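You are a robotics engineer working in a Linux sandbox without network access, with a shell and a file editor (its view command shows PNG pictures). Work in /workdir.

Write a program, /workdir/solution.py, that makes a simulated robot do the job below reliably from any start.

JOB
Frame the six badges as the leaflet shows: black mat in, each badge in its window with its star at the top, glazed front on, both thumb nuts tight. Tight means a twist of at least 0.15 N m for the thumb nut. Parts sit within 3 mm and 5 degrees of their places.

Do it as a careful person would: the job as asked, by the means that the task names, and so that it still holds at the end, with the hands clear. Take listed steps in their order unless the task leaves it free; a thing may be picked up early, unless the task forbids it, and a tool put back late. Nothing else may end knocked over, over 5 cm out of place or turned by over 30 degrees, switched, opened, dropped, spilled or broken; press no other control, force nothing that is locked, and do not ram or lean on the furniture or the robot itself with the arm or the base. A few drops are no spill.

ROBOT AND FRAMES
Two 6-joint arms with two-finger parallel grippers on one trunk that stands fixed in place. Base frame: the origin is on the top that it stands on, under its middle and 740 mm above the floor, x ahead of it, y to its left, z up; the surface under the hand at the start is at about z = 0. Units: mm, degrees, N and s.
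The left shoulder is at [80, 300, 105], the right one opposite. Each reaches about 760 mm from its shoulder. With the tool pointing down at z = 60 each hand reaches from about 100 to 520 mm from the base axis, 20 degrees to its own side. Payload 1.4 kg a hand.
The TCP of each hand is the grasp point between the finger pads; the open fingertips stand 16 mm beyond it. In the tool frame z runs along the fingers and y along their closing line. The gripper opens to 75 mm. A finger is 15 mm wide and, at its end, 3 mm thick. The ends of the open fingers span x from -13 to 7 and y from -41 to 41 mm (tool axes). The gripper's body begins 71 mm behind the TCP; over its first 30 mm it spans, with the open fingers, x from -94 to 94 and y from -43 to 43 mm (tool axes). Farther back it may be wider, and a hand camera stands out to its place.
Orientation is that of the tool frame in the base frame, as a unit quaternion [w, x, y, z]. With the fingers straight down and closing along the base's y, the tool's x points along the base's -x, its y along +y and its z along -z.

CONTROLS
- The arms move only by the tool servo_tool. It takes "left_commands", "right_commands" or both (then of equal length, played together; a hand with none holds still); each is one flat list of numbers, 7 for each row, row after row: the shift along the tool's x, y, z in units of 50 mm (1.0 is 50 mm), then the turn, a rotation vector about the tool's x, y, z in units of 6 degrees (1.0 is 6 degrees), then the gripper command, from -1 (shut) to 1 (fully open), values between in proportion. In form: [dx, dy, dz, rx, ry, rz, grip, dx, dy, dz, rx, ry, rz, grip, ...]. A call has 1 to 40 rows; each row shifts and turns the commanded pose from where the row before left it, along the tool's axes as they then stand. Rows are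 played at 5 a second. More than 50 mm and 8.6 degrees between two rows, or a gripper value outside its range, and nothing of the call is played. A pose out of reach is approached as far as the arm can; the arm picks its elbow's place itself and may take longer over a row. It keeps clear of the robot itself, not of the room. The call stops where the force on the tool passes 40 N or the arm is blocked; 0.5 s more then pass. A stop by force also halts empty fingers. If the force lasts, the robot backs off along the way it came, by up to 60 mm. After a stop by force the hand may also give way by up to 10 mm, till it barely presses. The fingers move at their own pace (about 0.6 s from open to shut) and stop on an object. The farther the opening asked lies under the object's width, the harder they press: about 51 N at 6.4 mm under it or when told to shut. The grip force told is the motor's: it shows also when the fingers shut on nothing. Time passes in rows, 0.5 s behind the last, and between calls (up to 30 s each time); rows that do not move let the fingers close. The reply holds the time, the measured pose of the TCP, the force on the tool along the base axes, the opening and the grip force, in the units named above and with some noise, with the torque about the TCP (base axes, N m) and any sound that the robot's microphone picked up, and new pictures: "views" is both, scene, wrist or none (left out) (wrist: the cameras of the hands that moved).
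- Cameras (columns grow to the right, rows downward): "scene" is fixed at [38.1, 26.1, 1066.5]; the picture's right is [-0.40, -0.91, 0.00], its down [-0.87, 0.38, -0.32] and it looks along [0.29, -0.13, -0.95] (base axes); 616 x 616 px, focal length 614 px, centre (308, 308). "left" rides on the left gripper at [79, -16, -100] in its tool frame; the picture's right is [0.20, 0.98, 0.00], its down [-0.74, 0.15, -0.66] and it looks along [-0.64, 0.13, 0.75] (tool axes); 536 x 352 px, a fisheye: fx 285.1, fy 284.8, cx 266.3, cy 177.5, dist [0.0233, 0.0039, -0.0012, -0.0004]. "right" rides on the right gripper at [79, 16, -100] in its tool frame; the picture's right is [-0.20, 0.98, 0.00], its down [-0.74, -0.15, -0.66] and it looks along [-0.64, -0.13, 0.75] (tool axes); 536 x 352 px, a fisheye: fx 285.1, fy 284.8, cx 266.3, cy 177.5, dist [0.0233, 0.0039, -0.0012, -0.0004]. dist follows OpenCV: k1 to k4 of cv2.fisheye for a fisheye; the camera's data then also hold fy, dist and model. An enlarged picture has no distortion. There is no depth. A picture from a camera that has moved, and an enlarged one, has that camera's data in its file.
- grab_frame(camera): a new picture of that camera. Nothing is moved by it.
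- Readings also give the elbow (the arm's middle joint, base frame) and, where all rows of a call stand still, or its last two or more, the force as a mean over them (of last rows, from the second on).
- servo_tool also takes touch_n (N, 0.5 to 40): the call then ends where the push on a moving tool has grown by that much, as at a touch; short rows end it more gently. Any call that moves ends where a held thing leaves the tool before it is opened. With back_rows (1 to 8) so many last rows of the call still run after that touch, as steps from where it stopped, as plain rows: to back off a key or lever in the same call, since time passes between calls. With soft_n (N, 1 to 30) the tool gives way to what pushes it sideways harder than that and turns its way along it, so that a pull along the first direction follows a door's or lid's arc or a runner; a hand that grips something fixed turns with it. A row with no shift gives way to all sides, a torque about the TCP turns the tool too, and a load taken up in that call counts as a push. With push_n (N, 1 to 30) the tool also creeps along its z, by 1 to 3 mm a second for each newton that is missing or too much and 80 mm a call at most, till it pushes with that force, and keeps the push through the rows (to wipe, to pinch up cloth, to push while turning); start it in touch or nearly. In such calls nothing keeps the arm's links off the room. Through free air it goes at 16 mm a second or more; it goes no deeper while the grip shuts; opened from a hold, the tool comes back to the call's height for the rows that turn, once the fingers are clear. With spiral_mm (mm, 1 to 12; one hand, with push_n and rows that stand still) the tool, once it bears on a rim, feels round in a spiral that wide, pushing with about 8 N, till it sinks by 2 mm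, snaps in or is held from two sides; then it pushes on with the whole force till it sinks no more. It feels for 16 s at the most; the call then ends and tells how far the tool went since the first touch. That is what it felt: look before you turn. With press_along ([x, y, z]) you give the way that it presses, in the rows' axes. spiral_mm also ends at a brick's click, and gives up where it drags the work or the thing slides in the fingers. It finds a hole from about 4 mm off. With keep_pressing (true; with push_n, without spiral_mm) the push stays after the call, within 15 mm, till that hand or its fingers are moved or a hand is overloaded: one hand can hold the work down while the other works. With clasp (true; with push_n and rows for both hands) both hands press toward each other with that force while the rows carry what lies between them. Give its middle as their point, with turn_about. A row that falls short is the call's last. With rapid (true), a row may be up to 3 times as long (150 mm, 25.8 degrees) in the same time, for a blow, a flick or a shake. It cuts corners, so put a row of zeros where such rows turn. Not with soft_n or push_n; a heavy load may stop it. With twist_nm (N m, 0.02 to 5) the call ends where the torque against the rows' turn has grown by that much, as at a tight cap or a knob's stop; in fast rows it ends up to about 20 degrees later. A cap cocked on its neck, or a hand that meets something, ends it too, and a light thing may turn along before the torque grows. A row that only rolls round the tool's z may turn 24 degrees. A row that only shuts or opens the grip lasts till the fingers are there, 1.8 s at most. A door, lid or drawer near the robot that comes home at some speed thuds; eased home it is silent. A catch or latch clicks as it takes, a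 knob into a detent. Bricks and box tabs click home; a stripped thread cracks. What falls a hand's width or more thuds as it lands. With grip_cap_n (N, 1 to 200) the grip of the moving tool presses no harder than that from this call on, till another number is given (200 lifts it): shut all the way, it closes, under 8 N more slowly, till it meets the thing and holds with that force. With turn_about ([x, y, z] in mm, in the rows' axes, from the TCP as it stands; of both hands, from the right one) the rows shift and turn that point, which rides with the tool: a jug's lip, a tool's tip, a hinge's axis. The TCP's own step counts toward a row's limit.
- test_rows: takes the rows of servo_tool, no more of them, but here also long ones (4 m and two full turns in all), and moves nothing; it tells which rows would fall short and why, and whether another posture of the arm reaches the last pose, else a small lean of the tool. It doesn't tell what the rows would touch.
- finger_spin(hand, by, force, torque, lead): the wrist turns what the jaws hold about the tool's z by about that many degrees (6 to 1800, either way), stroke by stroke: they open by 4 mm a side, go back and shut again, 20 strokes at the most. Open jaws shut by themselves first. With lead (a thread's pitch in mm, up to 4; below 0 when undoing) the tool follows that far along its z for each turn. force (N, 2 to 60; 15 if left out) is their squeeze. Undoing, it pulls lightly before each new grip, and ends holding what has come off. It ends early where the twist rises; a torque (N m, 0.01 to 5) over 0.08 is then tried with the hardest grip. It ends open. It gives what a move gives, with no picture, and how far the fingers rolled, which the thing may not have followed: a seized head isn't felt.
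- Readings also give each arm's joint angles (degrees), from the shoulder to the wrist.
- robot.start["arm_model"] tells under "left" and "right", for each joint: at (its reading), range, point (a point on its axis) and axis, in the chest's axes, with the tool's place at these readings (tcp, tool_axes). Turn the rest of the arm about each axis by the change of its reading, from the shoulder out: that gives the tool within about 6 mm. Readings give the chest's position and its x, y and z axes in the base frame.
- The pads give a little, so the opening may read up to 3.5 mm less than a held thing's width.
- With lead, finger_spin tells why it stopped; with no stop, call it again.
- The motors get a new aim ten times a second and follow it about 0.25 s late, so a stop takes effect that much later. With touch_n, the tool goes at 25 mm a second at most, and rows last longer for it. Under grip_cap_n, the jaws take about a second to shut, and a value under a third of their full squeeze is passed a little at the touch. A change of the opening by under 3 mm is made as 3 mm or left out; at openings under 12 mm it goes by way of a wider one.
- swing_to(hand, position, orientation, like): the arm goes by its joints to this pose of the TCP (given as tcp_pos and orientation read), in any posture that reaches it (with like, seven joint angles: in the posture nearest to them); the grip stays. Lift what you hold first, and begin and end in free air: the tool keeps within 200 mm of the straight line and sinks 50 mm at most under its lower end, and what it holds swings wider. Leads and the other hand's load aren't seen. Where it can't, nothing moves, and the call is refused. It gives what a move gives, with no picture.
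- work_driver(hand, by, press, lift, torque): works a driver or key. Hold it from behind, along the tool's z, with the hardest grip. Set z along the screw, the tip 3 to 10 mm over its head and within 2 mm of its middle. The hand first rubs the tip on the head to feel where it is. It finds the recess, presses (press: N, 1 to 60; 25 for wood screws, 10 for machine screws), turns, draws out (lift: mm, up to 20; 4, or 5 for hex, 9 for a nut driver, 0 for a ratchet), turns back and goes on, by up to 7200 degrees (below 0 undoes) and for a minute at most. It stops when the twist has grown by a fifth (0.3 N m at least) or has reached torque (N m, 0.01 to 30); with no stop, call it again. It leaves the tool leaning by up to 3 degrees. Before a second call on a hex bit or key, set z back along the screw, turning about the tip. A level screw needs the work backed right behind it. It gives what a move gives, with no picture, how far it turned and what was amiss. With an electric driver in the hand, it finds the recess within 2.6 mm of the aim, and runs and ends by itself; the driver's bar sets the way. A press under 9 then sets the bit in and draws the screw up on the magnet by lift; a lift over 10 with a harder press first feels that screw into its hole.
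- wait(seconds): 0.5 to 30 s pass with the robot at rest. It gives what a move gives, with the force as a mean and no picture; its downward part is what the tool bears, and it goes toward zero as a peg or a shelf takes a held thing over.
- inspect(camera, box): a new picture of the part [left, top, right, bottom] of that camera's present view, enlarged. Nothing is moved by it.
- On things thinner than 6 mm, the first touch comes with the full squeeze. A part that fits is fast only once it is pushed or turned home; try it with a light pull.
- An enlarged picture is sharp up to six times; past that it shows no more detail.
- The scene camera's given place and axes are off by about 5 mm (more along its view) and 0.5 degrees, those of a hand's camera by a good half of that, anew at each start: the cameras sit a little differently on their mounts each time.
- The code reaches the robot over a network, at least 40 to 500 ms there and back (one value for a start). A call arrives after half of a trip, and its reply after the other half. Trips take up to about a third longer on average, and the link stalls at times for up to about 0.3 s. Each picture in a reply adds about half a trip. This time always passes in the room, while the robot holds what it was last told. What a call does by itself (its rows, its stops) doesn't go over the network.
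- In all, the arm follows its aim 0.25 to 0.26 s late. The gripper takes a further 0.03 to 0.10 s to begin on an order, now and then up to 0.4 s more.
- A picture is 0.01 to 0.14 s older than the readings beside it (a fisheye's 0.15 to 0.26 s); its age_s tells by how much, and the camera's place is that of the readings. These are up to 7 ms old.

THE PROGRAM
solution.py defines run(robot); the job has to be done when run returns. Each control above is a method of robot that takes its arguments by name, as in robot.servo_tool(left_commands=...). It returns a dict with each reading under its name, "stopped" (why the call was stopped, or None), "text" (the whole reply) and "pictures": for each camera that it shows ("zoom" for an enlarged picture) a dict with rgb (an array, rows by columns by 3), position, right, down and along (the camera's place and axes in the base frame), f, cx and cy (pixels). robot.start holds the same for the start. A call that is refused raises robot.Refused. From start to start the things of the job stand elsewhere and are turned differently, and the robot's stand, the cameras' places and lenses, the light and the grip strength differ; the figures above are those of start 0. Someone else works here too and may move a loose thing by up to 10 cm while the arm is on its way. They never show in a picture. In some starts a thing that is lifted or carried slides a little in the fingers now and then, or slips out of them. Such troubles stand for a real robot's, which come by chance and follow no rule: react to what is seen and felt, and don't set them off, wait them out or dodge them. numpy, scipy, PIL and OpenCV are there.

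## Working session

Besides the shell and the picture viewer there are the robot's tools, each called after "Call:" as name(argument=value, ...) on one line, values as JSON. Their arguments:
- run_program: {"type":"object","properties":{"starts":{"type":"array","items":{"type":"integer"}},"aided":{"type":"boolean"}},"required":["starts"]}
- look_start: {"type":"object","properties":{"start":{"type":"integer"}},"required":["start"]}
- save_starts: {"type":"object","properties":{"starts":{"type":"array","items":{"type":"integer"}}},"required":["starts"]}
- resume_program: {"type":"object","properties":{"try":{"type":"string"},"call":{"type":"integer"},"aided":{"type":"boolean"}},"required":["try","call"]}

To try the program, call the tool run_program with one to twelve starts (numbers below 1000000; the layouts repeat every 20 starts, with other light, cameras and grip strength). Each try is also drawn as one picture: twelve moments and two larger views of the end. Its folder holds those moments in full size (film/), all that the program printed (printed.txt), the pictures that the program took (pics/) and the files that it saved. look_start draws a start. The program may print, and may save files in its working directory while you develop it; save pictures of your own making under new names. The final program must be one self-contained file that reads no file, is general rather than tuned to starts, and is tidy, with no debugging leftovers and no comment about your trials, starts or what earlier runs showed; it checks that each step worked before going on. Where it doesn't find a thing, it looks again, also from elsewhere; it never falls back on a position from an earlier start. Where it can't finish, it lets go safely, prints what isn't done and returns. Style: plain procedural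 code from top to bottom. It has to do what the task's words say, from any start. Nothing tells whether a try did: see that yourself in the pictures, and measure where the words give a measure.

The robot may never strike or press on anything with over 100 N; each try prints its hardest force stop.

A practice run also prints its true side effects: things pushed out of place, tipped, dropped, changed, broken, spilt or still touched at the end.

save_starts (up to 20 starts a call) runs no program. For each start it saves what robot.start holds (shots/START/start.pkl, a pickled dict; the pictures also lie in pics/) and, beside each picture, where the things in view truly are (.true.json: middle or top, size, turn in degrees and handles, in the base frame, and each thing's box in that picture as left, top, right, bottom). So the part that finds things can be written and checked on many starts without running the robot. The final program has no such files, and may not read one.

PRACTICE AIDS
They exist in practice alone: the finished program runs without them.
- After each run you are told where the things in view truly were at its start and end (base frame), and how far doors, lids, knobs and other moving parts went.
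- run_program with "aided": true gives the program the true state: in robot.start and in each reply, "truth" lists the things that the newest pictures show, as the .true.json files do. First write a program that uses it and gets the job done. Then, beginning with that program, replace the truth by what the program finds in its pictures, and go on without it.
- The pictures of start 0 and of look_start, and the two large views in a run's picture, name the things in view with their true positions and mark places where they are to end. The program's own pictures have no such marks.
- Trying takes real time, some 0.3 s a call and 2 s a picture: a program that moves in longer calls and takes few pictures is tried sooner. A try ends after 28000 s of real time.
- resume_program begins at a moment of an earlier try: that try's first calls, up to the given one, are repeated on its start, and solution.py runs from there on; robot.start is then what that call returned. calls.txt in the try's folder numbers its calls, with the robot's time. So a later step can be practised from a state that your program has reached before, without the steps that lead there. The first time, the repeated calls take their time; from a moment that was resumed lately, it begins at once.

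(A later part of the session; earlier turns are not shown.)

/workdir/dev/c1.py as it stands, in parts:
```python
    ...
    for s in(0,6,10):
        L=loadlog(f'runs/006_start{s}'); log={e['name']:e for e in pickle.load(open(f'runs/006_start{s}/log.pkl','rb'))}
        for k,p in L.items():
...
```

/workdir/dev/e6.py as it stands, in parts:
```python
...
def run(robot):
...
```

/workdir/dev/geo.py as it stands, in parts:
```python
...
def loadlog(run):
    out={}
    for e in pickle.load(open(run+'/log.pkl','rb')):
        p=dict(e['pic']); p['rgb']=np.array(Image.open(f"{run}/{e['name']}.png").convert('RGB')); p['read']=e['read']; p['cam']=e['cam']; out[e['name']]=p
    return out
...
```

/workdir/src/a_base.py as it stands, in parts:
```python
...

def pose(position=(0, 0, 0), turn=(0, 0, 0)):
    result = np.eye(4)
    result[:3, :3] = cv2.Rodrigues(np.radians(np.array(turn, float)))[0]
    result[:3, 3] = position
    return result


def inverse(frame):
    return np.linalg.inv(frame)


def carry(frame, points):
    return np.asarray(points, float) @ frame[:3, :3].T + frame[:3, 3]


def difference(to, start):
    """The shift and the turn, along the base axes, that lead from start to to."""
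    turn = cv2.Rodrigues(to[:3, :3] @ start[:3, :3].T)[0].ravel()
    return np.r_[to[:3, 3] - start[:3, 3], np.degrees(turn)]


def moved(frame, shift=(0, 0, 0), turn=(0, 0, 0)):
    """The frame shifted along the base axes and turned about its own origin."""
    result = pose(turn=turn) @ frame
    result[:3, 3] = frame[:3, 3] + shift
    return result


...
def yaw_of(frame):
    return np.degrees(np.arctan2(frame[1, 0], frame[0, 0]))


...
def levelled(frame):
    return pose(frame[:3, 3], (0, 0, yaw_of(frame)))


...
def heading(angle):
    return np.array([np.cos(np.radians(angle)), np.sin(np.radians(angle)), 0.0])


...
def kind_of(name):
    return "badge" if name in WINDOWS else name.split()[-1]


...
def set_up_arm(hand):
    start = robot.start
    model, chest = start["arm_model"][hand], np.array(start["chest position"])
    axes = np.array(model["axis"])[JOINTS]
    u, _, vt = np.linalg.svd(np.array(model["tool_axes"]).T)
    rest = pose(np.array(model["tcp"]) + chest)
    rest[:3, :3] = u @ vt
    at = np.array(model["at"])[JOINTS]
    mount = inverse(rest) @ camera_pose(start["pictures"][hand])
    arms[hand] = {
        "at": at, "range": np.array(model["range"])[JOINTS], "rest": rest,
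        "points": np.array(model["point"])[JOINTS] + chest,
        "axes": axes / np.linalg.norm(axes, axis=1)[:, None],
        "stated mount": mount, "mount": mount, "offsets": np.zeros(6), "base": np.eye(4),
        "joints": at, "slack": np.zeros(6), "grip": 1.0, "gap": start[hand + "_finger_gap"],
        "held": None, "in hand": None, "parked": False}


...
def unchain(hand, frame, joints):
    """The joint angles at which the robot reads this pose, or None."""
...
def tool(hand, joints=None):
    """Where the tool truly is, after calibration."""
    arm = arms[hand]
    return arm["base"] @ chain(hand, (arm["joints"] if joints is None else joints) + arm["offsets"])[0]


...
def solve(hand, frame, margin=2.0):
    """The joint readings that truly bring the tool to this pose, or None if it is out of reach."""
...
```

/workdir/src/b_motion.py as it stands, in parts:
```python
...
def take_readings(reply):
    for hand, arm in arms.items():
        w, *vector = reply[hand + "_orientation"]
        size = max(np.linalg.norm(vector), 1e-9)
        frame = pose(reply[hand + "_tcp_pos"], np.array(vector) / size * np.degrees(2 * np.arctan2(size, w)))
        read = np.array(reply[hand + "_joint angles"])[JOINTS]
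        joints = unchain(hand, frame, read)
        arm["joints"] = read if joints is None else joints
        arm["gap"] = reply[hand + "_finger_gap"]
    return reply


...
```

View /workdir/tmp/a.png

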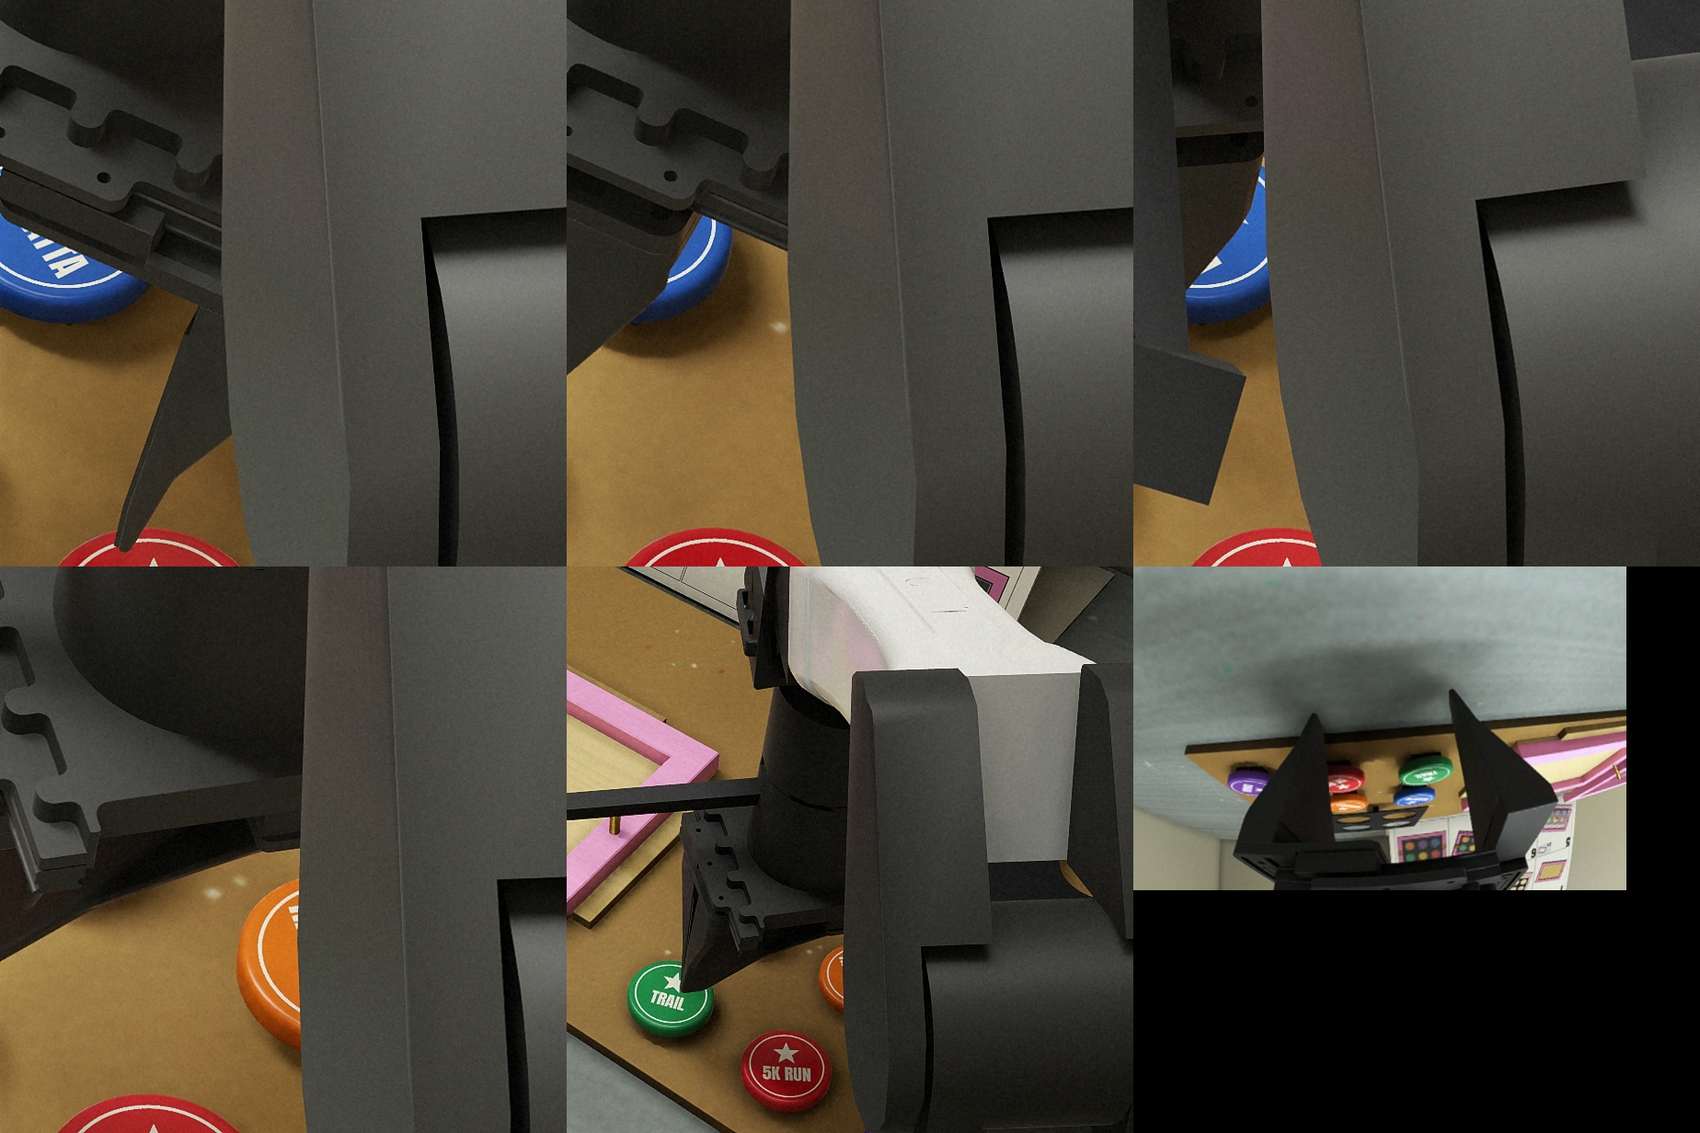

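```bash
cd /workdir; cat > src/c_vision.py <<'E'
# ---------------------------------------------------------------- pictures

def camera_pose(picture):
    u, _, vt = np.linalg.svd(np.array([picture["right"], picture["down"], picture["along"]]).T)
    frame = pose(picture["position"])
    frame[:3, :3] = u @ vt
    return frame


def project(picture, points):
    """Pixel places and depths of points in an enlarged picture."""
    local = carry(inverse(picture["pose"]), points)
    depth = np.maximum(local[..., 2], 1.0)
    return local[..., :2] / depth[..., None] * picture["f"] + (picture["cx"], picture["cy"]), depth


def sample(image, places):
    places = np.clip(places, -1e4, 1e4).astype(np.float32)
    return cv2.remap(image, places[..., 0], places[..., 1], cv2.INTER_LINEAR)


def zoom_box(camera, points):
    """The part of the camera's plain view that holds these points."""
    data = robot.start["pictures"][camera]
    frame = camera_pose(data) if camera == "scene" else tool(camera) @ arms[camera]["mount"]
    local = carry(inverse(frame), points)
    aside = np.hypot(local[:, 0], local[:, 1]) + 1e-9
    angle = np.arctan2(aside, local[:, 2])
    spread = angle * (1 + data["dist"][0] * angle ** 2) if "dist" in data else np.tan(np.minimum(angle, 1.4))
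    places = local[:, :2] * (data["f"] * spread / aside)[:, None] + (data["cx"], data["cy"])
    size = np.array(data["rgb"].shape[1::-1])
    border = np.array([0 if camera == "scene" else 45, 0])
    low = np.clip(places.min(0), border, size - border - 40)
    high = np.clip(places.max(0), low + 40, size - border)
    return [int(value) for value in (*low, *high)]


def look(camera, points):
    """An enlarged picture of these points, with its true pose and the pixels that the hand leaves free."""
    picture = dict(robot.inspect(camera=camera, box=zoom_box(camera, points))["pictures"]["zoom"])
    picture["pose"] = camera_pose(picture)
    picture["free"] = np.pad(np.ones(np.array(picture["rgb"].shape[:2]) - 8, np.float32), 4)
    picture["colour"] = cv2.GaussianBlur(picture["rgb"].astype(np.float32), (0, 0), 0.7)
    if camera != "scene":
        arm = arms[camera]
        arm["joints"] = unchain(camera, picture["pose"] @ inverse(arm["stated mount"]), arm["joints"])
        picture["pose"] = tool(camera) @ arm["mount"]
        cover(picture, tool(camera), gripper_solids(arm["gap"]))
    return picture


def cover(picture, frame, pieces):
    """Marks what these convex pieces hide."""
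    free = picture["free"].copy()
    for corners in pieces:
        places, _ = project(picture, carry(frame, corners))
        cv2.fillConvexPoly(free, cv2.convexHull(np.clip(places, -2e4, 2e4).astype(np.int32)), 0)
    picture["free"] = free


def block(x, y, z):
    return np.array([(a, b, c) for a in x for b in y for c in z], float)


def gripper_solids(gap):
    pieces = [block((-40, 32), (-62, 62), (-100, -66))]
    for side in (-1, 1):
        tip = block((-8, 8), side * (gap / 2 + np.array([-1, 4.5])), (17,))
        middle = block((-32, 10), side * (gap / 2 + np.array([-1, 13])), (-22,))
        root = block((-32, 24), side * (gap / 2 + np.array([-1, 32])), (-52, -72))
        pieces += [np.vstack([tip, middle]), np.vstack([middle, root])]
    return pieces


# ---------------------------------------------------------------- what the things look like

def arc(radius, z=0.0, centre=(0, 0), count=40):
    """Points of a circle, with their tangents."""
    angle = (np.arange(count) + 0.5) * 2 * np.pi / count
    cos, sin = np.cos(angle), np.sin(angle)
    return np.c_[centre[0] + radius * cos, centre[1] + radius * sin, np.full(count, z), -sin, cos, 0 * cos]


def stretch(start, end, count):
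    """Points of a straight edge, with their tangents."""
    start, along = np.array(start, float), np.subtract(end, start)
    shares = (np.arange(count) + 1.0) / (count + 1)
    return np.c_[start + np.outer(shares, along), np.tile(along / np.linalg.norm(along), (count, 1))]


def reverse(edge):
    return edge * [1, 1, 1, -1, -1, -1]


def rectangle(half, z=0.0, count=30):
    corners = [(x * half[0], y * half[1], z) for x, y in ((-1, -1), (1, -1), (1, 1), (-1, 1), (-1, -1))]
    return np.vstack([stretch(start, end, count) for start, end in zip(corners, corners[1:])])


def star_corners():
    angle = np.arange(10) * np.pi / 5
    radius = np.tile(STAR_RADII, 5)
    return np.c_[STAR_OFFSET + radius * np.cos(angle), radius * np.sin(angle), np.zeros(10)]


def solids(name):
    """Convex pieces that enclose a thing."""
    kind = kind_of(name)
    heights = (0, -THICKNESS[kind])
    if kind == "mat":
        return [block((-65, 65), (-95, 95), heights)]
    if kind in ("box", "front"):
        return [block(x, y, heights) for side in (-1, 1) for x, y in (
            ((side * 64, side * 86), (-116, 116)), ((-86, 86), (side * 94, side * 116)))]
    radius = BADGE_RADIUS if kind == "badge" else NUT_RADIUS
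    return [np.vstack([arc(radius + 0.5, z, count=16)[:, :3] for z in heights])]


def outward(edge):
    return np.c_[edge[:, 4], -edge[:, 3], edge[:, 5]]


def facing(edge, eye):
    """Whether the upright face under each point of an edge is turned toward the eye."""
    return ((eye - edge[:, :3]) * outward(edge)).sum(1) > 0


def outline(shape, eye):
    """The edges that show from eye, in the thing's frame, each with the marked side on its left."""
    if shape in ("box", "front"):
        edge = np.vstack([rectangle(FRAME_OUTER), reverse(rectangle(FRAME_INNER))])
        chamfer_shows = ((eye - edge[:, :3]) * (outward(edge) + (0, 0, 1))).sum(1) > 0
        crease = facing(edge, eye)
        edge[:, :3] -= outward(edge) * np.where(crease, 0.5, np.where(chamfer_shows, 0, 1))[:, None]
        edge[:, 2] -= np.where(crease, 0.5, np.where(chamfer_shows, 1, 0))
        return edge
    if shape == "mat":
        edge = np.vstack([rectangle(MAT_HALF)] + [reverse(arc(WINDOW_RADIUS, 0, at)) for at in WINDOWS.values()])
        return edge[~facing(edge, eye)]
    if shape == "nut":
        return np.vstack([arc(NUT_RADIUS - 0.3, -0.3), reverse(arc(BORE_RADIUS))])
    ring = [arc(RING_RADII[1], count=60), reverse(arc(RING_RADII[0], count=60))]
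    star = star_corners()
    points = [stretch(start, end, 3) for start, end in zip(star, np.roll(star, -1, 0))]
    return np.vstack(ring + (points if shape == "badge" else []))


def marking(picture, shape):
    """A grey picture in which the marked side of a shape's edges is the brighter one."""
    red, green, blue = np.moveaxis(picture["colour"], 2, 0)
    if shape in ("box", "front"):
        return np.log(blue + 20) * 2 + 8 * (blue - green) / (red + green + blue + 30)
    if shape == "mat":
        return -np.log(red + green + 20)
    if shape == "nut":
        return np.log(red + green + 20) * 3
    return np.minimum(np.minimum(red, green), blue) / 100


# ---------------------------------------------------------------- measuring a pose from edges

def find_edges(picture, grey, points, tangents, reach):
    """Searches across each expected edge. Gives the places found, the search directions and the contrasts."""
    places, depth = project(picture, points)
    along = project(picture, points + 0.1 * tangents)[0] - places
    along /= np.linalg.norm(along, axis=1)[:, None] + 1e-9
    across = np.c_[-along[:, 1], along[:, 0]]
    span = np.clip(reach * picture["f"] / depth, 2, 70)[:, None]
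    steps = np.arange(-np.ceil(span.max()) - 3, np.ceil(span.max()) + 3.1, 0.5)
    lanes = [places[:, None] + steps[:, None] * across[:, None] + side * along[:, None] for side in (-1.5, 0, 1.5)]
    colour = sum(sample(picture["colour"], lane) for lane in lanes) / 3
    level = sum(sample(grey, lane) for lane in lanes) / 3
    free = sample(picture["free"], lanes[1]) > 0.99
    contrast = (level[:, :-8] - level[:, 8:]) * (free[:, :-8] & free[:, 8:])
    steep = np.linalg.norm(colour[:, 2:-6] - colour[:, 6:-2], axis=2)
    steps = steps[4:-4]
    score = steep * np.clip(contrast / 0.2, 0, 1) * (1 - 0.5 * (steps / span) ** 2) * (np.abs(steps) <= span)
    row, best = np.arange(len(points)), np.clip(score.argmax(1), 1, len(steps) - 2)
    before, peak, after = (steep[row, best + k] for k in (-1, 0, 1))
    offset = steps[best] + 0.25 * np.clip((before - after) / np.minimum(before - 2 * peak + after, -1e-6), -2, 2)
    shows = free[:, len(steps) // 2 + 4] & (depth > 20)
    return places + offset[:, None] * across, across, shows, np.where(score[row, best] > 4, contrast[row, best], 0)


def fit(pictures, shape, guess, spread, reach):
    """Refines a guessed pose, good to about spread, on the edges within reach mm of it.
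    Gives the pose and the share of the expected edges that it agrees with."""
    greys = [marking(picture, shape) for picture in pictures]
    frame, doubt = guess, np.diag(1 / np.array(spread, float) ** 2)
    for stage in [reach * 0.6 ** k for k in range(12) if reach * 0.6 ** k > 0.5] + [0.5, 0.4]:
        found = []
        for picture, grey in zip(pictures, greys):
            edge = outline(shape, carry(inverse(frame), picture["pose"][:3, 3]))
            places, across, shows, contrast = find_edges(
                picture, grey, carry(frame, edge[:, :3]), edge[:, 3:] @ frame[:3, :3].T, stage)
            found.append((picture, edge[shows, :3], places[shows], across[shows], contrast[shows] > 0.1))
        for _ in range(4):
            normal, pull, agreed = doubt.copy(), doubt @ difference(guess, frame), []
            for picture, points, places, across, sharp in found:
                points = carry(frame, points)
                now, depth = project(picture, points)
                miss = ((places - now) * across).sum(1)
                lean = ((now - (picture["cx"], picture["cy"])) * across).sum(1)
                slope = np.c_[across * picture["f"], -lean] / depth[:, None] @ picture["pose"][:3, :3].T
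                rows = np.c_[slope, np.radians(np.cross(points - frame[:3, 3], slope))]
                tolerance = np.maximum(0.5, 0.3 * stage * picture["f"] / depth)
                weight = sharp / (tolerance ** 2 + miss ** 2) / 4
                normal += rows.T @ (rows * weight[:, None])
                pull += rows.T @ (weight * miss)
                agreed.append(sharp & (np.abs(miss) < 2 * tolerance))
            step = np.linalg.solve(normal, pull)
            frame = moved(frame, step[:3], step[3:])
    agreed = np.concatenate(agreed)
    return frame, agreed.sum() / max(len(agreed), 0.3 * len(edge))


# ---------------------------------------------------------------- spotting things in a view from above

def from_above(picture, image, centre, half, step):
    """The image as it would show from straight above on the level plane through centre."""
    axis = np.arange(-half, half + 0.01, step)
    grid = np.stack(np.meshgrid(axis, axis, [0], indexing="ij"), -1)[:, :, 0] + centre
    places, depth = project(picture, grid)
    blur = np.clip(0.35 * step * picture["f"] / depth[len(axis) // 2, len(axis) // 2], 0.3, 3)
    free = sample(picture["free"], places) * (depth > 20)
    return sample(cv2.GaussianBlur(image, (0, 0), blur), places), free, grid


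def stencil(kind, step, yaw):
    """Where a thing turned by yaw shows its mark, and where it does not."""
    size = {"badge": 23, "nut": 10}.get(kind, 160)
    axis = np.arange(-(size // step), size // step + 1) * step
    x, y = np.meshgrid(axis, axis, indexing="ij")
    radius = np.hypot(x, y)
    cos, sin, _ = heading(yaw)
    x, y = np.abs(x * cos + y * sin), np.abs(y * cos - x * sin)
    if kind == "badge":
        return np.abs(radius - np.mean(RING_RADII)) < 0.8, np.abs(radius - 22) < 1
    if kind == "nut":
        return radius < 2.2, np.abs(radius - 6.5) < 2
    if kind == "mat":
        inside = np.minimum(MAT_HALF[0] - x, MAT_HALF[1] - y)
        window = np.hypot(x - 31, np.minimum(y, np.abs(y - 61)))
        return (inside > 0) & (window > WINDOW_RADIUS), (window < WINDOW_RADIUS - 3) | (np.abs(inside + 8) < 6)
    rail = np.abs(np.minimum(FRAME_OUTER[0] - x, FRAME_OUTER[1] - y) - 10)
    return rail < 10, (rail > 12) & (rail < 26)


def mark_from_above(picture, kind, centre, half, step):
    colour, free, grid = from_above(picture, picture["colour"], centre, half, step)
    red, green, blue = np.moveaxis(colour, 2, 0)
    if kind == "badge":
        white = cv2.morphologyEx(colour.min(2), cv2.MORPH_TOPHAT, np.ones((5, 5)))
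        mark = np.clip(cv2.dilate(white, np.ones((3, 3))) / 50, 0, 1)
    elif kind == "nut":
        mark = -np.log(red + green + 20)
    elif kind == "mat":
        mark = np.clip((120 - colour.max(2)) / 50, 0, 1) * np.clip((45 - np.abs(red - blue)) / 20, 0, 1)
    else:
        mark = np.clip(np.maximum(20 * (np.minimum(red, blue) - green) / (red + green + blue + 30),
                                  (blue - 225) / 20), 0, 1)
    return mark.astype(np.float32), free.astype(np.float32), grid


def candidates(picture, kind, centre, half, count):
    """The likeliest poses of things of this kind, at the height of centre and within half of it."""
    step = {"badge": 0.7, "nut": 0.7}.get(kind, 3.0)
    margin = {"badge": 25, "nut": 12}.get(kind, 130)
    mark, free, grid = mark_from_above(picture, kind, centre, half + margin, step)
    yaws = [0] if kind in ("badge", "nut") else range(-90, 90, 4)
    scores = []
    for yaw in yaws:
        means, shown = [], 1.0
        for part in stencil(kind, step, yaw):
            part = (part / part.sum()).astype(np.float32)
            share = cv2.filter2D(free, -1, part, borderType=cv2.BORDER_CONSTANT)
            means.append(cv2.filter2D(mark * free, -1, part, borderType=cv2.BORDER_CONSTANT) / (share + 1e-3))
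            shown = np.minimum(shown, share)
        scores.append((means[0] - means[1]) * np.clip((shown - 0.15) / 0.5, 0, 1))
    score, turn = np.max(scores, 0), np.argmax(scores, 0)
    score[np.abs(grid - centre).max(2) > half] = 0
    result = []
    for _ in range(count):
        best = np.unravel_index(score.argmax(), score.shape)
        if score[best] < 0.2:
            break
        result.append(pose(grid[best], (0, 0, yaws[turn[best]])))
        score[np.linalg.norm(grid - grid[best], axis=2) < margin] = 0
    return result


E
cat > dev/off.py <<'E'
"offline helpers: loads the program's parts"
import sys,os,glob,pickle,types,json,time
import numpy as np, cv2
from PIL import Image
np.set_printoptions(linewidth=200,suppress=True,precision=2)
M=types.ModuleType('M')
for f in sorted(glob.glob('/workdir/src/[a-y]_*.py')): exec(compile(open(f).read(),f,'exec'),M.__dict__)
globals().update({k:v for k,v in M.__dict__.items() if not k.startswith('__') and k!='robot'})
def fake(start):
    M.robot=types.SimpleNamespace(start=pickle.load(open(f'/workdir/shots/{start%20}/start.pkl','rb')))
    for h in('left','right'): M.set_up_arm(h)
def oldlog(run):
    "pictures of the early experiments"
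    out={}; fake(int(run.split('start')[1]))
    for e in pickle.load(open(run+'/log.pkl','rb')):
        p=dict(e['pic']); p['rgb']=np.array(Image.open(f"{run}/{e['name']}.png").convert('RGB'))
        if 'dist' in p: continue
        p['pose']=camera_pose(p); p['free']=np.pad(np.ones(np.array(p['rgb'].shape[:2])-8,np.float32),4)
        p['colour']=cv2.GaussianBlur(p['rgb'].astype(np.float32),(0,0),.7); p['cam']=h=e['cam']
        if h!='scene':
            p['gap']=e['read'][h+'_finger_gap']; p['tool']=p['pose']@inverse(arms[h]['mount']); cover(p,p['tool'],gripper_solids(p['gap']))
            p['joints']=unchain(h,p['tool'],np.array(e['read'][h+'_joint angles'])[JOINTS])
        out[e['name']]=p
    return out
def draw(p,items=(),scale=1,mask=True,label=None):
    im=cv2.resize(p['rgb'],None,fx=scale,fy=scale,interpolation=cv2.INTER_CUBIC)
    if mask:
        m=cv2.resize(p['free'],None,fx=scale,fy=scale,interpolation=cv2.INTER_NEAREST).astype(np.uint8)
        im[cv2.morphologyEx(m,cv2.MORPH_GRADIENT,np.ones((2,2),np.uint8))>0]=(0,255,255)
    for it in items:
        shape,T=it[:2]; col=it[2] if len(it)>2 else (0,255,0)
        e=outline(shape,carry(inverse(T),p['pose'][:3,3])); u,d=project(p,carry(T,e[:,:3]))
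        for a in (u+.5)*scale-.5:
            if np.abs(a).max()<1e4: cv2.circle(im,(int(round(a[0])),int(round(a[1]))),1,col,-1)
    if label: cv2.putText(im,label,(4,16),0,.5,(0,0,0),3); cv2.putText(im,label,(4,16),0,.5,(255,255,255),1)
    return im
def sheet(ims,cols=3,out='/workdir/tmp/a.png',width=1620):
    w=max(i.shape[1] for i in ims); h=max(i.shape[0] for i in ims); rows=(len(ims)+cols-1)//cols
    m=np.zeros((h*rows,w*cols,3),np.uint8)
    for k,i in enumerate(ims): m[(k//cols)*h:(k//cols)*h+i.shape[0],(k%cols)*w:(k%cols)*w+i.shape[1]]=i
    if m.shape[1]>width: m=cv2.resize(m,None,fx=width/m.shape[1],fy=width/m.shape[1],interpolation=cv2.INTER_AREA)
    Image.fromarray(m).save(out)
def six(T): return np.r_[T[:3,3],difference(T,levelled(T))[3:5],yaw_of(T)]
E
cat > dev/t1.py <<'E'
from off import *
ims=[]
for s in(0,6,10):
    L=oldlog(f'/workdir/runs/006_start{s}')
    for k,p in L.items():
        if '_j' in k: continue
        t=time.time(); c=candidates(p,'box',np.array([342,10,27.]),100,1); t1=time.time()-t
        if not c: print(s,k,'none'); continue
        T,q=fit([p],'box',c[0],[30,30,15,4,4,6],14)
        print(s,k,six(c[0]),six(T),round(q,2),round(t1,2),round(time.time()-t-t1,2))
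        if s==0 and len(ims)<6 or q<.6 and len(ims)<9: ims.append(draw(p,[('box',c[0],(255,0,0)),('box',T)],label=f'{s} {k}'))
sheet(ims)
E
cd dev; python3 t1.py
```

```text
0 right0 [331.  14.  27.   0.   0.   2.] [336.97   9.37  22.24  -1.08   0.79   3.02] 0.79 0.65 0.09
0 right1 [343.  14.  27.   0.   0.   2.] [345.71  16.96  25.81  -0.89   0.37   2.98] 0.85 0.58 0.07
0 right2 [337.   8.  27.   0.   0.   6.] [341.92   4.98  22.88  -0.85   0.47   2.62] 0.87 0.56 0.08
0 right3 [340.   5.  27.   0.   0.   2.] [342.95   8.85  23.88  -0.87  -0.04   3.17] 0.88 0.57 0.08
0 right4 [343.  11.  27.   0.   0.   2.] [342.34  13.85  25.2    0.19   0.87   3.2 ] 0.7 0.55 0.08
0 right5 [337.  11.  27.   0.   0.   6.] [339.52   7.76  22.68  -0.19   0.69   2.56] 0.89 0.56 0.08
0 right6 [343.  11.  27.   0.   0.   2.] [344.97  13.46  25.04  -0.85   0.1    3.12] 0.89 0.55 0.08
0 right7 [337.   8.  27.   0.   0.   2.] [340.16   2.83  22.63  -1.92   1.32   2.43] 0.81 0.55 0.1
0 right8 [340.   8.  27.   0.   0.   2.] [342.5    9.94  24.36  -0.84   0.27   3.19] 0.86 0.55 0.07
0 right9 [340.  14.  27.   0.   0.   2.] [343.55  17.61  25.42   0.55   0.03   3.2 ] 0.89 0.56 0.08
0 right10 [331.  14.  27.   0.   0.   2.] [338.96   7.31  21.49  -1.44   1.1    2.51] 0.77 0.56 0.09
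0 right11 [343.   8.  27.   0.   0.   2.] [346.36  10.63  24.71   0.     0.09   3.16] 0.8 0.59 0.12
0 left0 [340.  35.  27.   0.   0.   2.] [346.38  22.04  21.29   1.85   2.37  -0.19] 0.79 0.58 0.09
0 left1 [340.  29.  27.   0.   0.   2.] [343.6   20.23  22.07   1.13   3.79  -0.44] 0.71 0.59 0.08
0 left2 [298.  47.  27.   0.   0. -90.] [303.32  48.48  26.54   0.95   2.79 -90.18] 0.8 0.56 0.08
0 left3 [337.  23.  27.   0.   0.  -2.] [340.32  24.56  23.4    1.24   2.73  -0.72] 0.64 0.55 0.08
0 left4 [334.  23.  27.   0.   0.  -2.] [337.95  23.8   21.71   1.85   2.8   -0.3 ] 0.79 0.56 0.08
0 left5 [370.  47.  27.   0.   0. -90.] [371.6   49.14  26.57  -0.02   0.68 -90.25] 0.44 0.57 0.07
0 left6 [334.  23.  27.   0.   0.  -2.] [341.08  25.4   19.42   2.42   2.92  -0.03] 0.82 0.57 0.1
0 left7 [340.  29.  27.   0.   0.   2.] [344.45  19.73  23.85   1.58   4.03  -0.56] 0.62 0.57 0.07
0 left8 [337.  23.  27.   0.   0.  -2.] [341.39  24.37  23.15   1.9    2.48   0.03] 0.77 0.56 0.11
0 left9 [340.  32.  27.   0.   0.   2.] [345.4   23.44  22.37   1.46   2.54  -0.68] 0.8 0.56 0.07
0 left10 [337.  23.  27.   0.   0.  -2.] [341.46  25.09  22.43   1.84   2.37   0.  ] 0.85 0.57 0.1
0 left11 [337.  20.  27.   0.   0.  -2.] [339.42  21.99  23.31   1.49   2.56   0.  ] 0.77 0.56 0.1
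6 right0 [349.  26.  27.   0.   0.  -2.] [344.37  25.18  32.43   0.51  -3.72   0.94] 0.79 0.56 0.09
6 right1 [352.  44.  27.   0.   0.   2.] [347.07  41.19  38.48   2.68  -2.58   1.35] 0.78 0.57 0.07
6 right2 [352.  23.  27.   0.   0.  -2.] [348.14  24.39  27.9   -2.62  -3.35   0.08] 0.69 0.57 0.09
6 right3 [352.  32.  27.   0.   0.   2.] [349.19  30.16  31.04   2.27  -4.53   1.44] 0.85 0.56 0.08
6 right4 [343.  41.  27.   0.   0.   2.] [343.18  38.76  30.1    3.65  -3.22   1.73] 0.8 0.57 0.08
6 right5 [352.  23.  27.   0.   0.  -2.] [345.65  22.53  33.38   1.63  -3.75   0.35] 0.73 0.57 0.09
6 right6 [352.  38.  27.   0.   0.   2.] [348.69  36.94  34.45   2.52  -3.61   1.37] 0.82 0.56 0.07
6 right7 [349.  23.  27.   0.   0.   2.] [346.59  23.    29.56   0.49  -3.21   0.6 ] 0.83 0.57 0.12
6 right8 [349.  32.  27.   0.   0.   2.] [347.8   30.69  33.35   1.81  -3.87   1.66] 0.83 0.58 0.07
6 right9 [328.  11.  27.   0.   0. -90.] [313.35   8.77  33.01   3.68  -5.63 -88.38] 0.74 0.56 0.08
6 right10 [349.  20.  27.   0.   0.  -2.] [343.87  22.68  33.53   0.39  -3.31   0.43] 0.77 0.57 0.1
6 right11 [352.  35.  27.   0.   0.   2.] [347.89  33.39  29.19   2.29  -4.41   1.18] 0.82 0.66 0.1
6 left0 [340. -10.  27.   0.   0.  -2.] [340.76  -6.64  26.07  -3.68  -0.41  -2.87] 0.86 0.59 0.08
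6 left1 [340.  -1.  27.   0.   0.  -2.] [342.16   1.08  28.44  -3.32   0.26  -2.86] 0.59 0.6 0.09
6 left2 [337.  -7.  27.   0.   0.  -2.] [334.69  -3.46  33.39  -3.21  -0.2   -1.64] 0.63 0.58 0.1
6 left3 [334.  -7.  27.   0.   0.  -2.] [335.22   2.16  25.96  -3.26   0.3   -2.91] 0.81 0.57 0.08
6 left4 [334. -10.  27.   0.   0.  -2.] [332.84  -3.4   27.71  -3.16  -0.17  -2.19] 0.78 0.56 0.09
6 left5 [337.  -4.  27.   0.   0.  -2.] [335.19   3.7   28.44  -4.41  -3.03  -2.17] 0.78 0.56 0.09
6 left6 [334.   2.  27.   0.   0.  -2.] [334.95   4.96  27.75  -2.69  -0.4   -2.65] 0.85 0.56 0.11
6 left7 [337.  -4.  27.   0.   0.  -2.] [338.91   2.23  27.11  -3.99   0.05  -3.15] 0.7 0.56 0.08
6 left8 [337.  -1.  27.   0.   0.  -2.] [335.77   6.23  29.27  -3.13  -0.67  -1.99] 0.83 0.56 0.15
6 left9 [337. -10.  27.   0.   0.  -2.] [338.7   -5.5   25.58  -3.67   0.44  -2.89] 0.82 0.57 0.07
6 left10 [337.   2.  27.   0.   0.  -2.] [338.09   5.31  28.85  -3.04  -0.65  -2.09] 0.88 0.57 0.13
6 left11 [337.  -4.  27.   0.   0.  -2.] [336.18   2.43  29.24  -3.39  -0.9   -1.67] 0.82 0.56 0.11
10 right0 [346.   5.  27.   0.   0.  -2.] [345.24   7.64  30.94  -2.19  -0.67  -0.46] 0.78 0.57 0.08
10 right1 [349.   8.  27.   0.   0.   2.] [347.48   6.25  36.49  -0.76  -0.31   0.53] 0.83 0.58 0.08
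10 right2 [346.   2.  27.   0.   0.  -2.] [345.3    3.18  32.33  -1.12  -1.    -0.95] 0.91 0.61 0.08
10 right3 [346.   5.  27.   0.   0.   2.] [342.58   4.58  33.11  -0.9   -1.04   0.56] 0.8 0.56 0.08
10 right4 [349.  11.  27.   0.   0.  -2.] [346.44   5.38  35.8    0.33  -0.52   1.16] 0.76 0.58 0.09
10 right5 [346.   5.  27.   0.   0.  -2.] [345.57   6.16  32.    -1.34  -0.69  -0.96] 0.85 0.56 0.08
10 right6 [349.   8.  27.   0.   0.   2.] [345.64   4.98  34.52  -0.43  -0.64   0.68] 0.86 0.56 0.08
10 right7 [346.  -1.  27.   0.   0.  -2.] [345.57   4.94  30.76  -1.84  -0.77  -0.76] 0.78 0.56 0.14
10 right8 [346.   5.  27.   0.   0.   2.] [343.51   6.34  34.07  -0.53  -0.8    0.59] 0.89 0.6 0.07
10 right9 [349.  11.  27.   0.   0.  -2.] [347.55   7.59  34.78   0.32  -0.46   0.81] 0.88 0.6 0.08
10 right10 [343.   2.  27.   0.   0.  -2.] [343.97   4.16  30.05  -2.12  -0.43  -0.66] 0.81 0.62 0.11
10 right11 [346.   8.  27.   0.   0.   2.] [344.43   5.54  34.51  -0.26  -0.56   0.51] 0.8 0.59 0.14
10 left0 [343.  35.  27.   0.   0.  -2.] [343.9   26.22  25.9    2.72   1.02  -1.32] 0.84 0.61 0.08
10 left1 [337.  38.  27.   0.   0.   2.] [340.04  26.76  23.98   2.37   2.77  -1.23] 0.72 0.57 0.09
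10 left2 [298.  50.  27.   0.   0.  86.] [282.3   43.33  49.93  -5.16  -3.27  84.44] 0.73 0.57 0.07
10 left3 [337.  29.  27.   0.   0.  -2.] [337.77  25.54  27.75   3.18   1.7   -2.23] 0.79 0.58 0.08
10 left4 [334.  26.  27.   0.   0.  -2.] [336.71  25.13  24.38   3.64   2.21  -0.93] 0.8 0.59 0.08
10 left5 [337.  20.  27.   0.   0.  -2.] [339.73  23.1   20.59   2.49   2.    -1.75] 0.84 0.57 0.07
10 left6 [331.  29.  27.   0.   0.  -2.] [337.52  29.14  20.84   3.91   1.89  -1.61] 0.83 0.56 0.09
10 left7 [337.  32.  27.   0.   0.  -2.] [339.98  29.92  28.26   0.69   2.48  -1.56] 0.79 0.6 0.07
10 left8 [337.  26.  27.   0.   0.  -2.] [339.33  23.34  24.89   3.56   1.81  -0.79] 0.78 0.62 0.11
10 left9 [343.  32.  27.   0.   0.  -2.] [342.66  27.89  30.24   2.41   2.06  -2.26] 0.88 0.59 0.08
10 left10 [334.  26.  27.   0.   0.  -2.] [338.2   25.61  24.05   3.44   1.72  -0.63] 0.91 0.57 0.1
10 left11 [337.  23.  27.   0.   0.  -2.] [338.31  20.24  25.46   2.81   1.98  -0.81] 0.78 0.56 0.09
```

View /workdir/tmp/a.png

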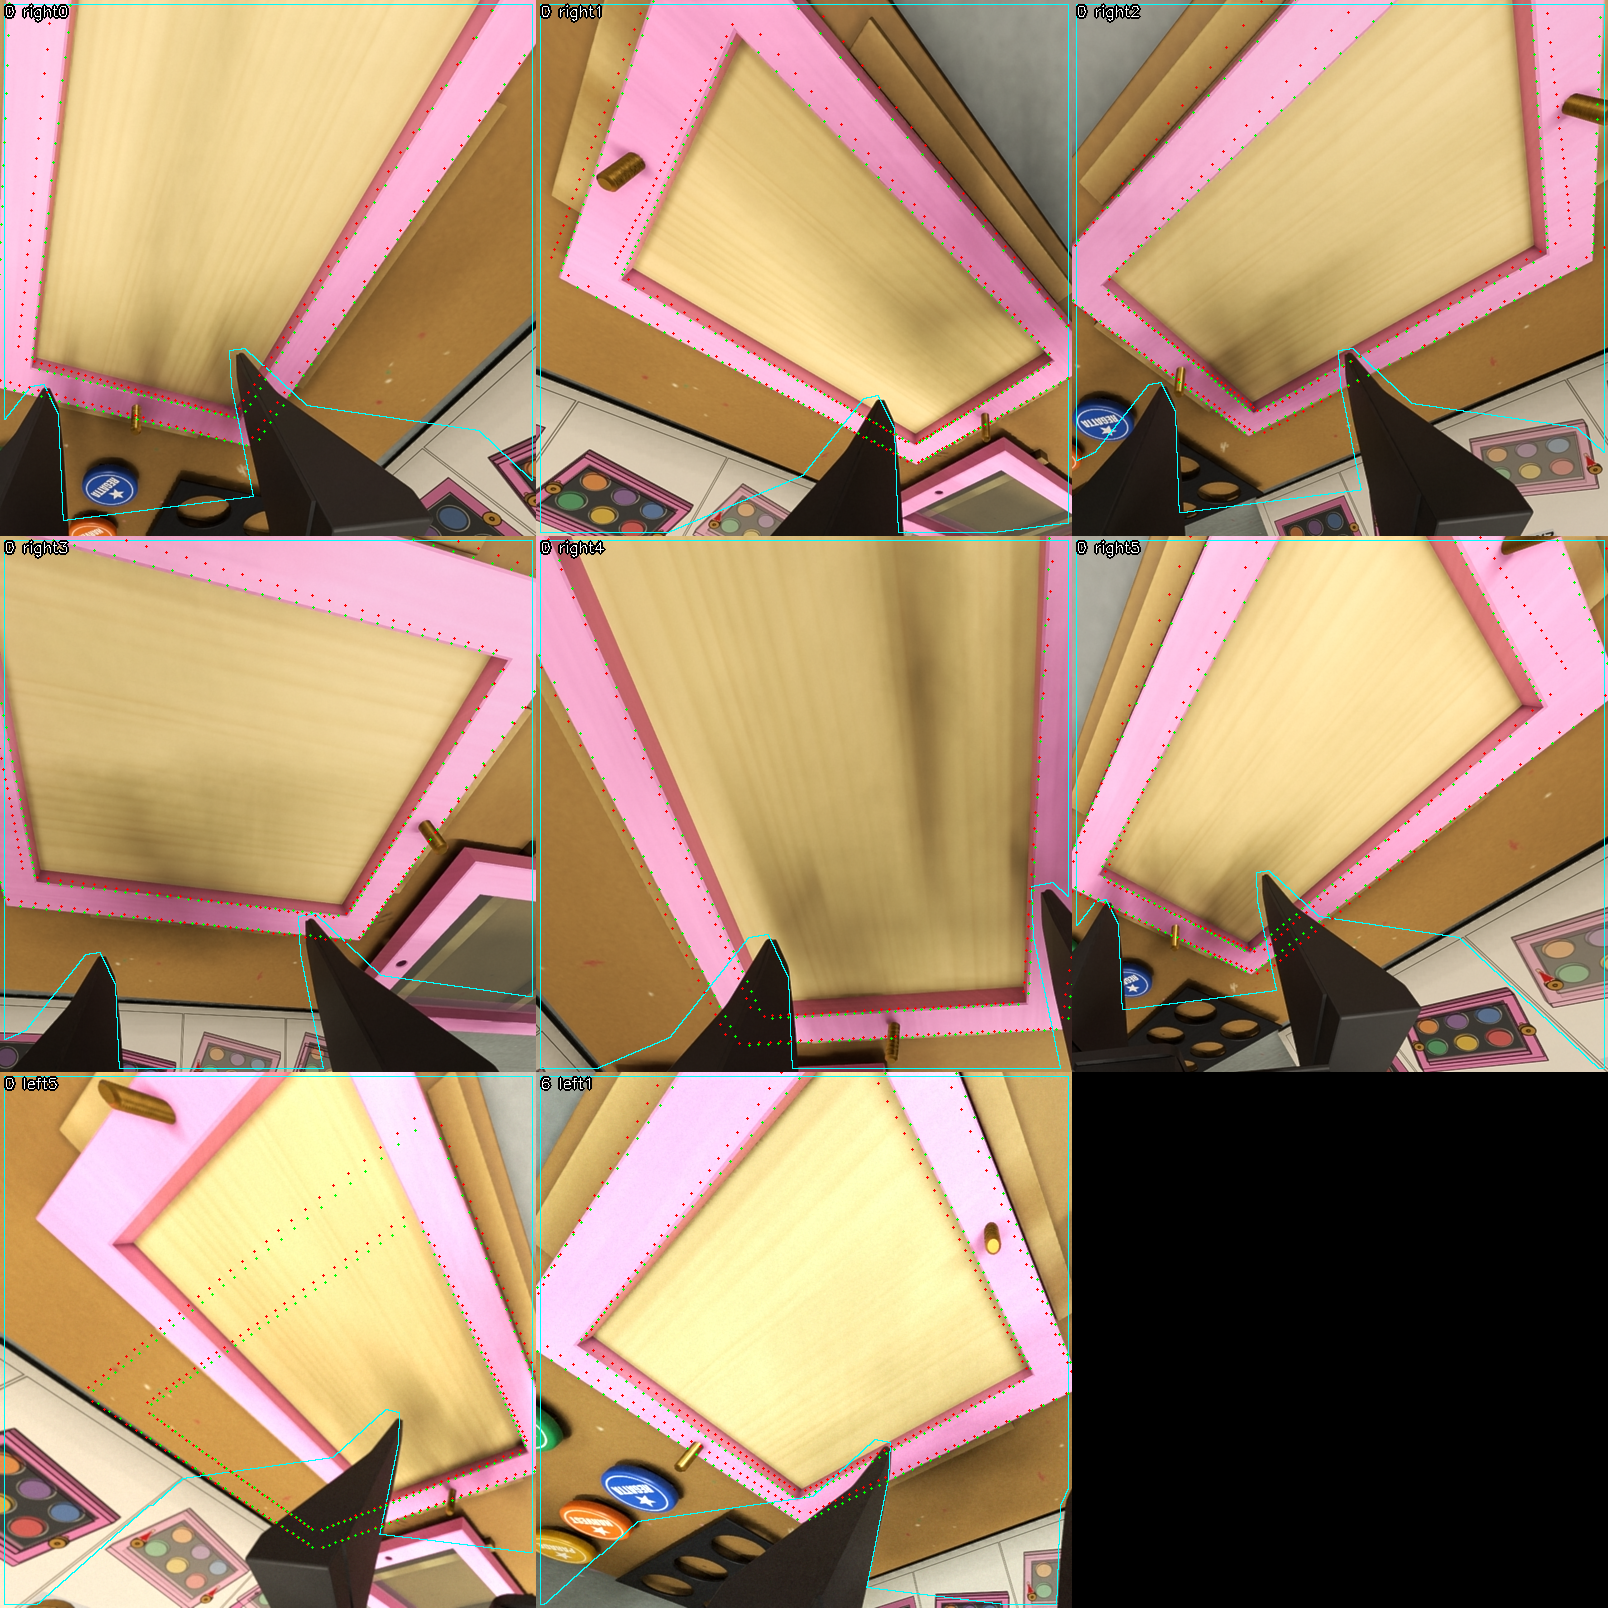

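```bash
cd /workdir; python3 - <<'E'
import re
s=open('src/c_vision.py').read()
a=s.index('def gripper_solids'); b=s.index('# ---------------------------------------------------------------- what the things')
s=s[:a]+'''def gripper_solids(gap):
    pieces = [block((-40, 10), (-52, 52), (-100, -68))]
    for side in (-1, 1):
        tip = block((-8, 8), side * (gap / 2 + np.array([-1, 4.5])), (17,))
        middle = block((-36, 9), side * (gap / 2 + np.array([-1, 12])), (-22,))
        root = block((-36, 10), side * (gap / 2 + np.array([-1, 24])), (-50, -72))
        pieces += [np.vstack([tip, middle]), np.vstack([middle, root])]
    return pieces


'''+s[b:]
a=s.index('        means, shown = [], 1.0'); b=s.index('    score, turn = np.max')
s=s[:a]+'''        marked, plain = ((part / part.sum()).astype(np.float32) for part in stencil(kind, step, yaw))
        scores.append(cv2.filter2D((1.5 * mark - 0.5) * free, -1, marked, borderType=cv2.BORDER_CONSTANT)
                      - cv2.filter2D(mark * free, -1, plain, borderType=cv2.BORDER_CONSTANT))
'''+s[b:]
s=s.replace("if score[best] < 0.2:","if score[best] < 0.1:")
s=s.replace("        mark = -np.log(red + green + 20)\n","        mark = np.clip(3 * cv2.morphologyEx(np.log(red + green + 20), cv2.MORPH_BLACKHAT, np.ones((13, 13))), 0, 1)\n")
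open('src/c_vision.py','w').write(s)
E
cat > dev/t1.py <<'E'
from off import *
ims=[]; old=pickle.load(open('/workdir/tmp/cal.pkl','rb')); E=[]
for s in(0,6,10):
    L=oldlog(f'/workdir/runs/006_start{s}')
    for k,p in L.items():
        if '_j' in k: continue
        c=candidates(p,'box',np.array([342,10,27.]),100,1)
        if not c: print(s,k,'none'); continue
        T,q=fit([p],'box',c[0],[30,30,15,4,4,6],14)
        d=old[s,k]['d']; T0=p['pose']@inverse(moved(p['pose'],d[:3],d[3:]))@pose((342,10,27.5))
        e=difference(T,T0); E.append(e)
        if np.abs(e).max()>1.5 or q<.65: print(s,k,e,round(q,2))
        if s==0 and len(ims)<3 or (np.abs(e).max()>1.5 or q<.65) and len(ims)<9: ims.append(draw(p,[('box',T0,(255,0,0)),('box',T)],label=f'{s} {k}'))
print(np.median(E,0),np.median(np.abs(E),0))
sheet(ims)
E
cd dev; python3 t1.py
```

```text
0 right0 [ 1.64 -1.31 -3.95 -0.71 -0.61  0.1 ] 0.77
0 right10 [ 1.07 -0.18 -2.17 -0.69 -0.31 -0.03] 0.78
0 left1 [ 1.64 -0.16 -2.79 -1.06  0.85 -0.32] 0.72
0 left2 [-4.27 -2.34  5.51 -0.95 -0.96 -0.55] 0.95
0 left3 [ 0.02  1.35 -0.74 -0.69 -0.37 -0.28] 0.63
0 left6 [ 0.95  0.96 -2.95  0.62 -0.46 -0.08] 0.82
0 left7 [ 0.45 -2.15 -0.85  0.47  0.31 -0.43] 0.63
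6 right0 [ 0.46  1.61 -0.87 -1.29  0.34 -0.18] 0.77
6 right2 [ 0.68  1.56 -6.46 -4.52  0.53 -0.49] 0.71
6 right4 [-0.01  0.73 -1.53  0.37 -0.33  0.04] 0.77
6 right6 [ 0.21  1.63 -0.95 -0.66 -0.19 -0.21] 0.85
6 right10 [ 1.93  0.6  -2.23 -1.26  0.36 -0.25] 0.77
6 left1 [ 0.8   0.06 -0.23  0.06  0.61 -0.01] 0.59
6 left2 [-32.93  27.78   2.68   0.65  -7.06 -89.78] 0.98
6 left3 [ 0.07  1.2  -1.54  0.23 -0.16  0.05] 0.79
6 left4 [-0.01 -0.56 -1.77  0.99 -0.21  0.1 ] 0.79
6 left5 [ 0.53  3.96 -3.96 -0.07 -2.33  0.16] 0.79
6 left6 [ 1.6   1.71 -4.54  0.48 -0.75 -0.03] 0.85
6 left7 [ 1.5  -1.93 -2.87 -0.32 -0.09  0.03] 0.75
6 left11 [-0.26 -0.24 -1.53  0.84 -0.53  0.  ] 0.82
10 right0 [ 1.71 -0.67 -3.23 -0.95 -0.33  0.06] 0.78
10 left2 [-3.47 -0.51  3.57 -1.41 -1.24 -0.85] 0.8
10 left4 [-0.19  0.55 -1.58  0.23 -0.28 -0.03] 0.76
10 left6 [ 1.22  1.92 -3.1   0.03 -0.69 -0.05] 0.83
10 left7 [ 1.46  3.93 -0.29 -2.02  0.54 -0.53] 0.72
10 left9 [-0.36  1.69  0.93 -0.61  0.66 -0.13] 0.88
[ 0.02  0.28 -1.01 -0.12 -0.34 -0.09] [0.31 0.51 1.07 0.38 0.43 0.12]
```

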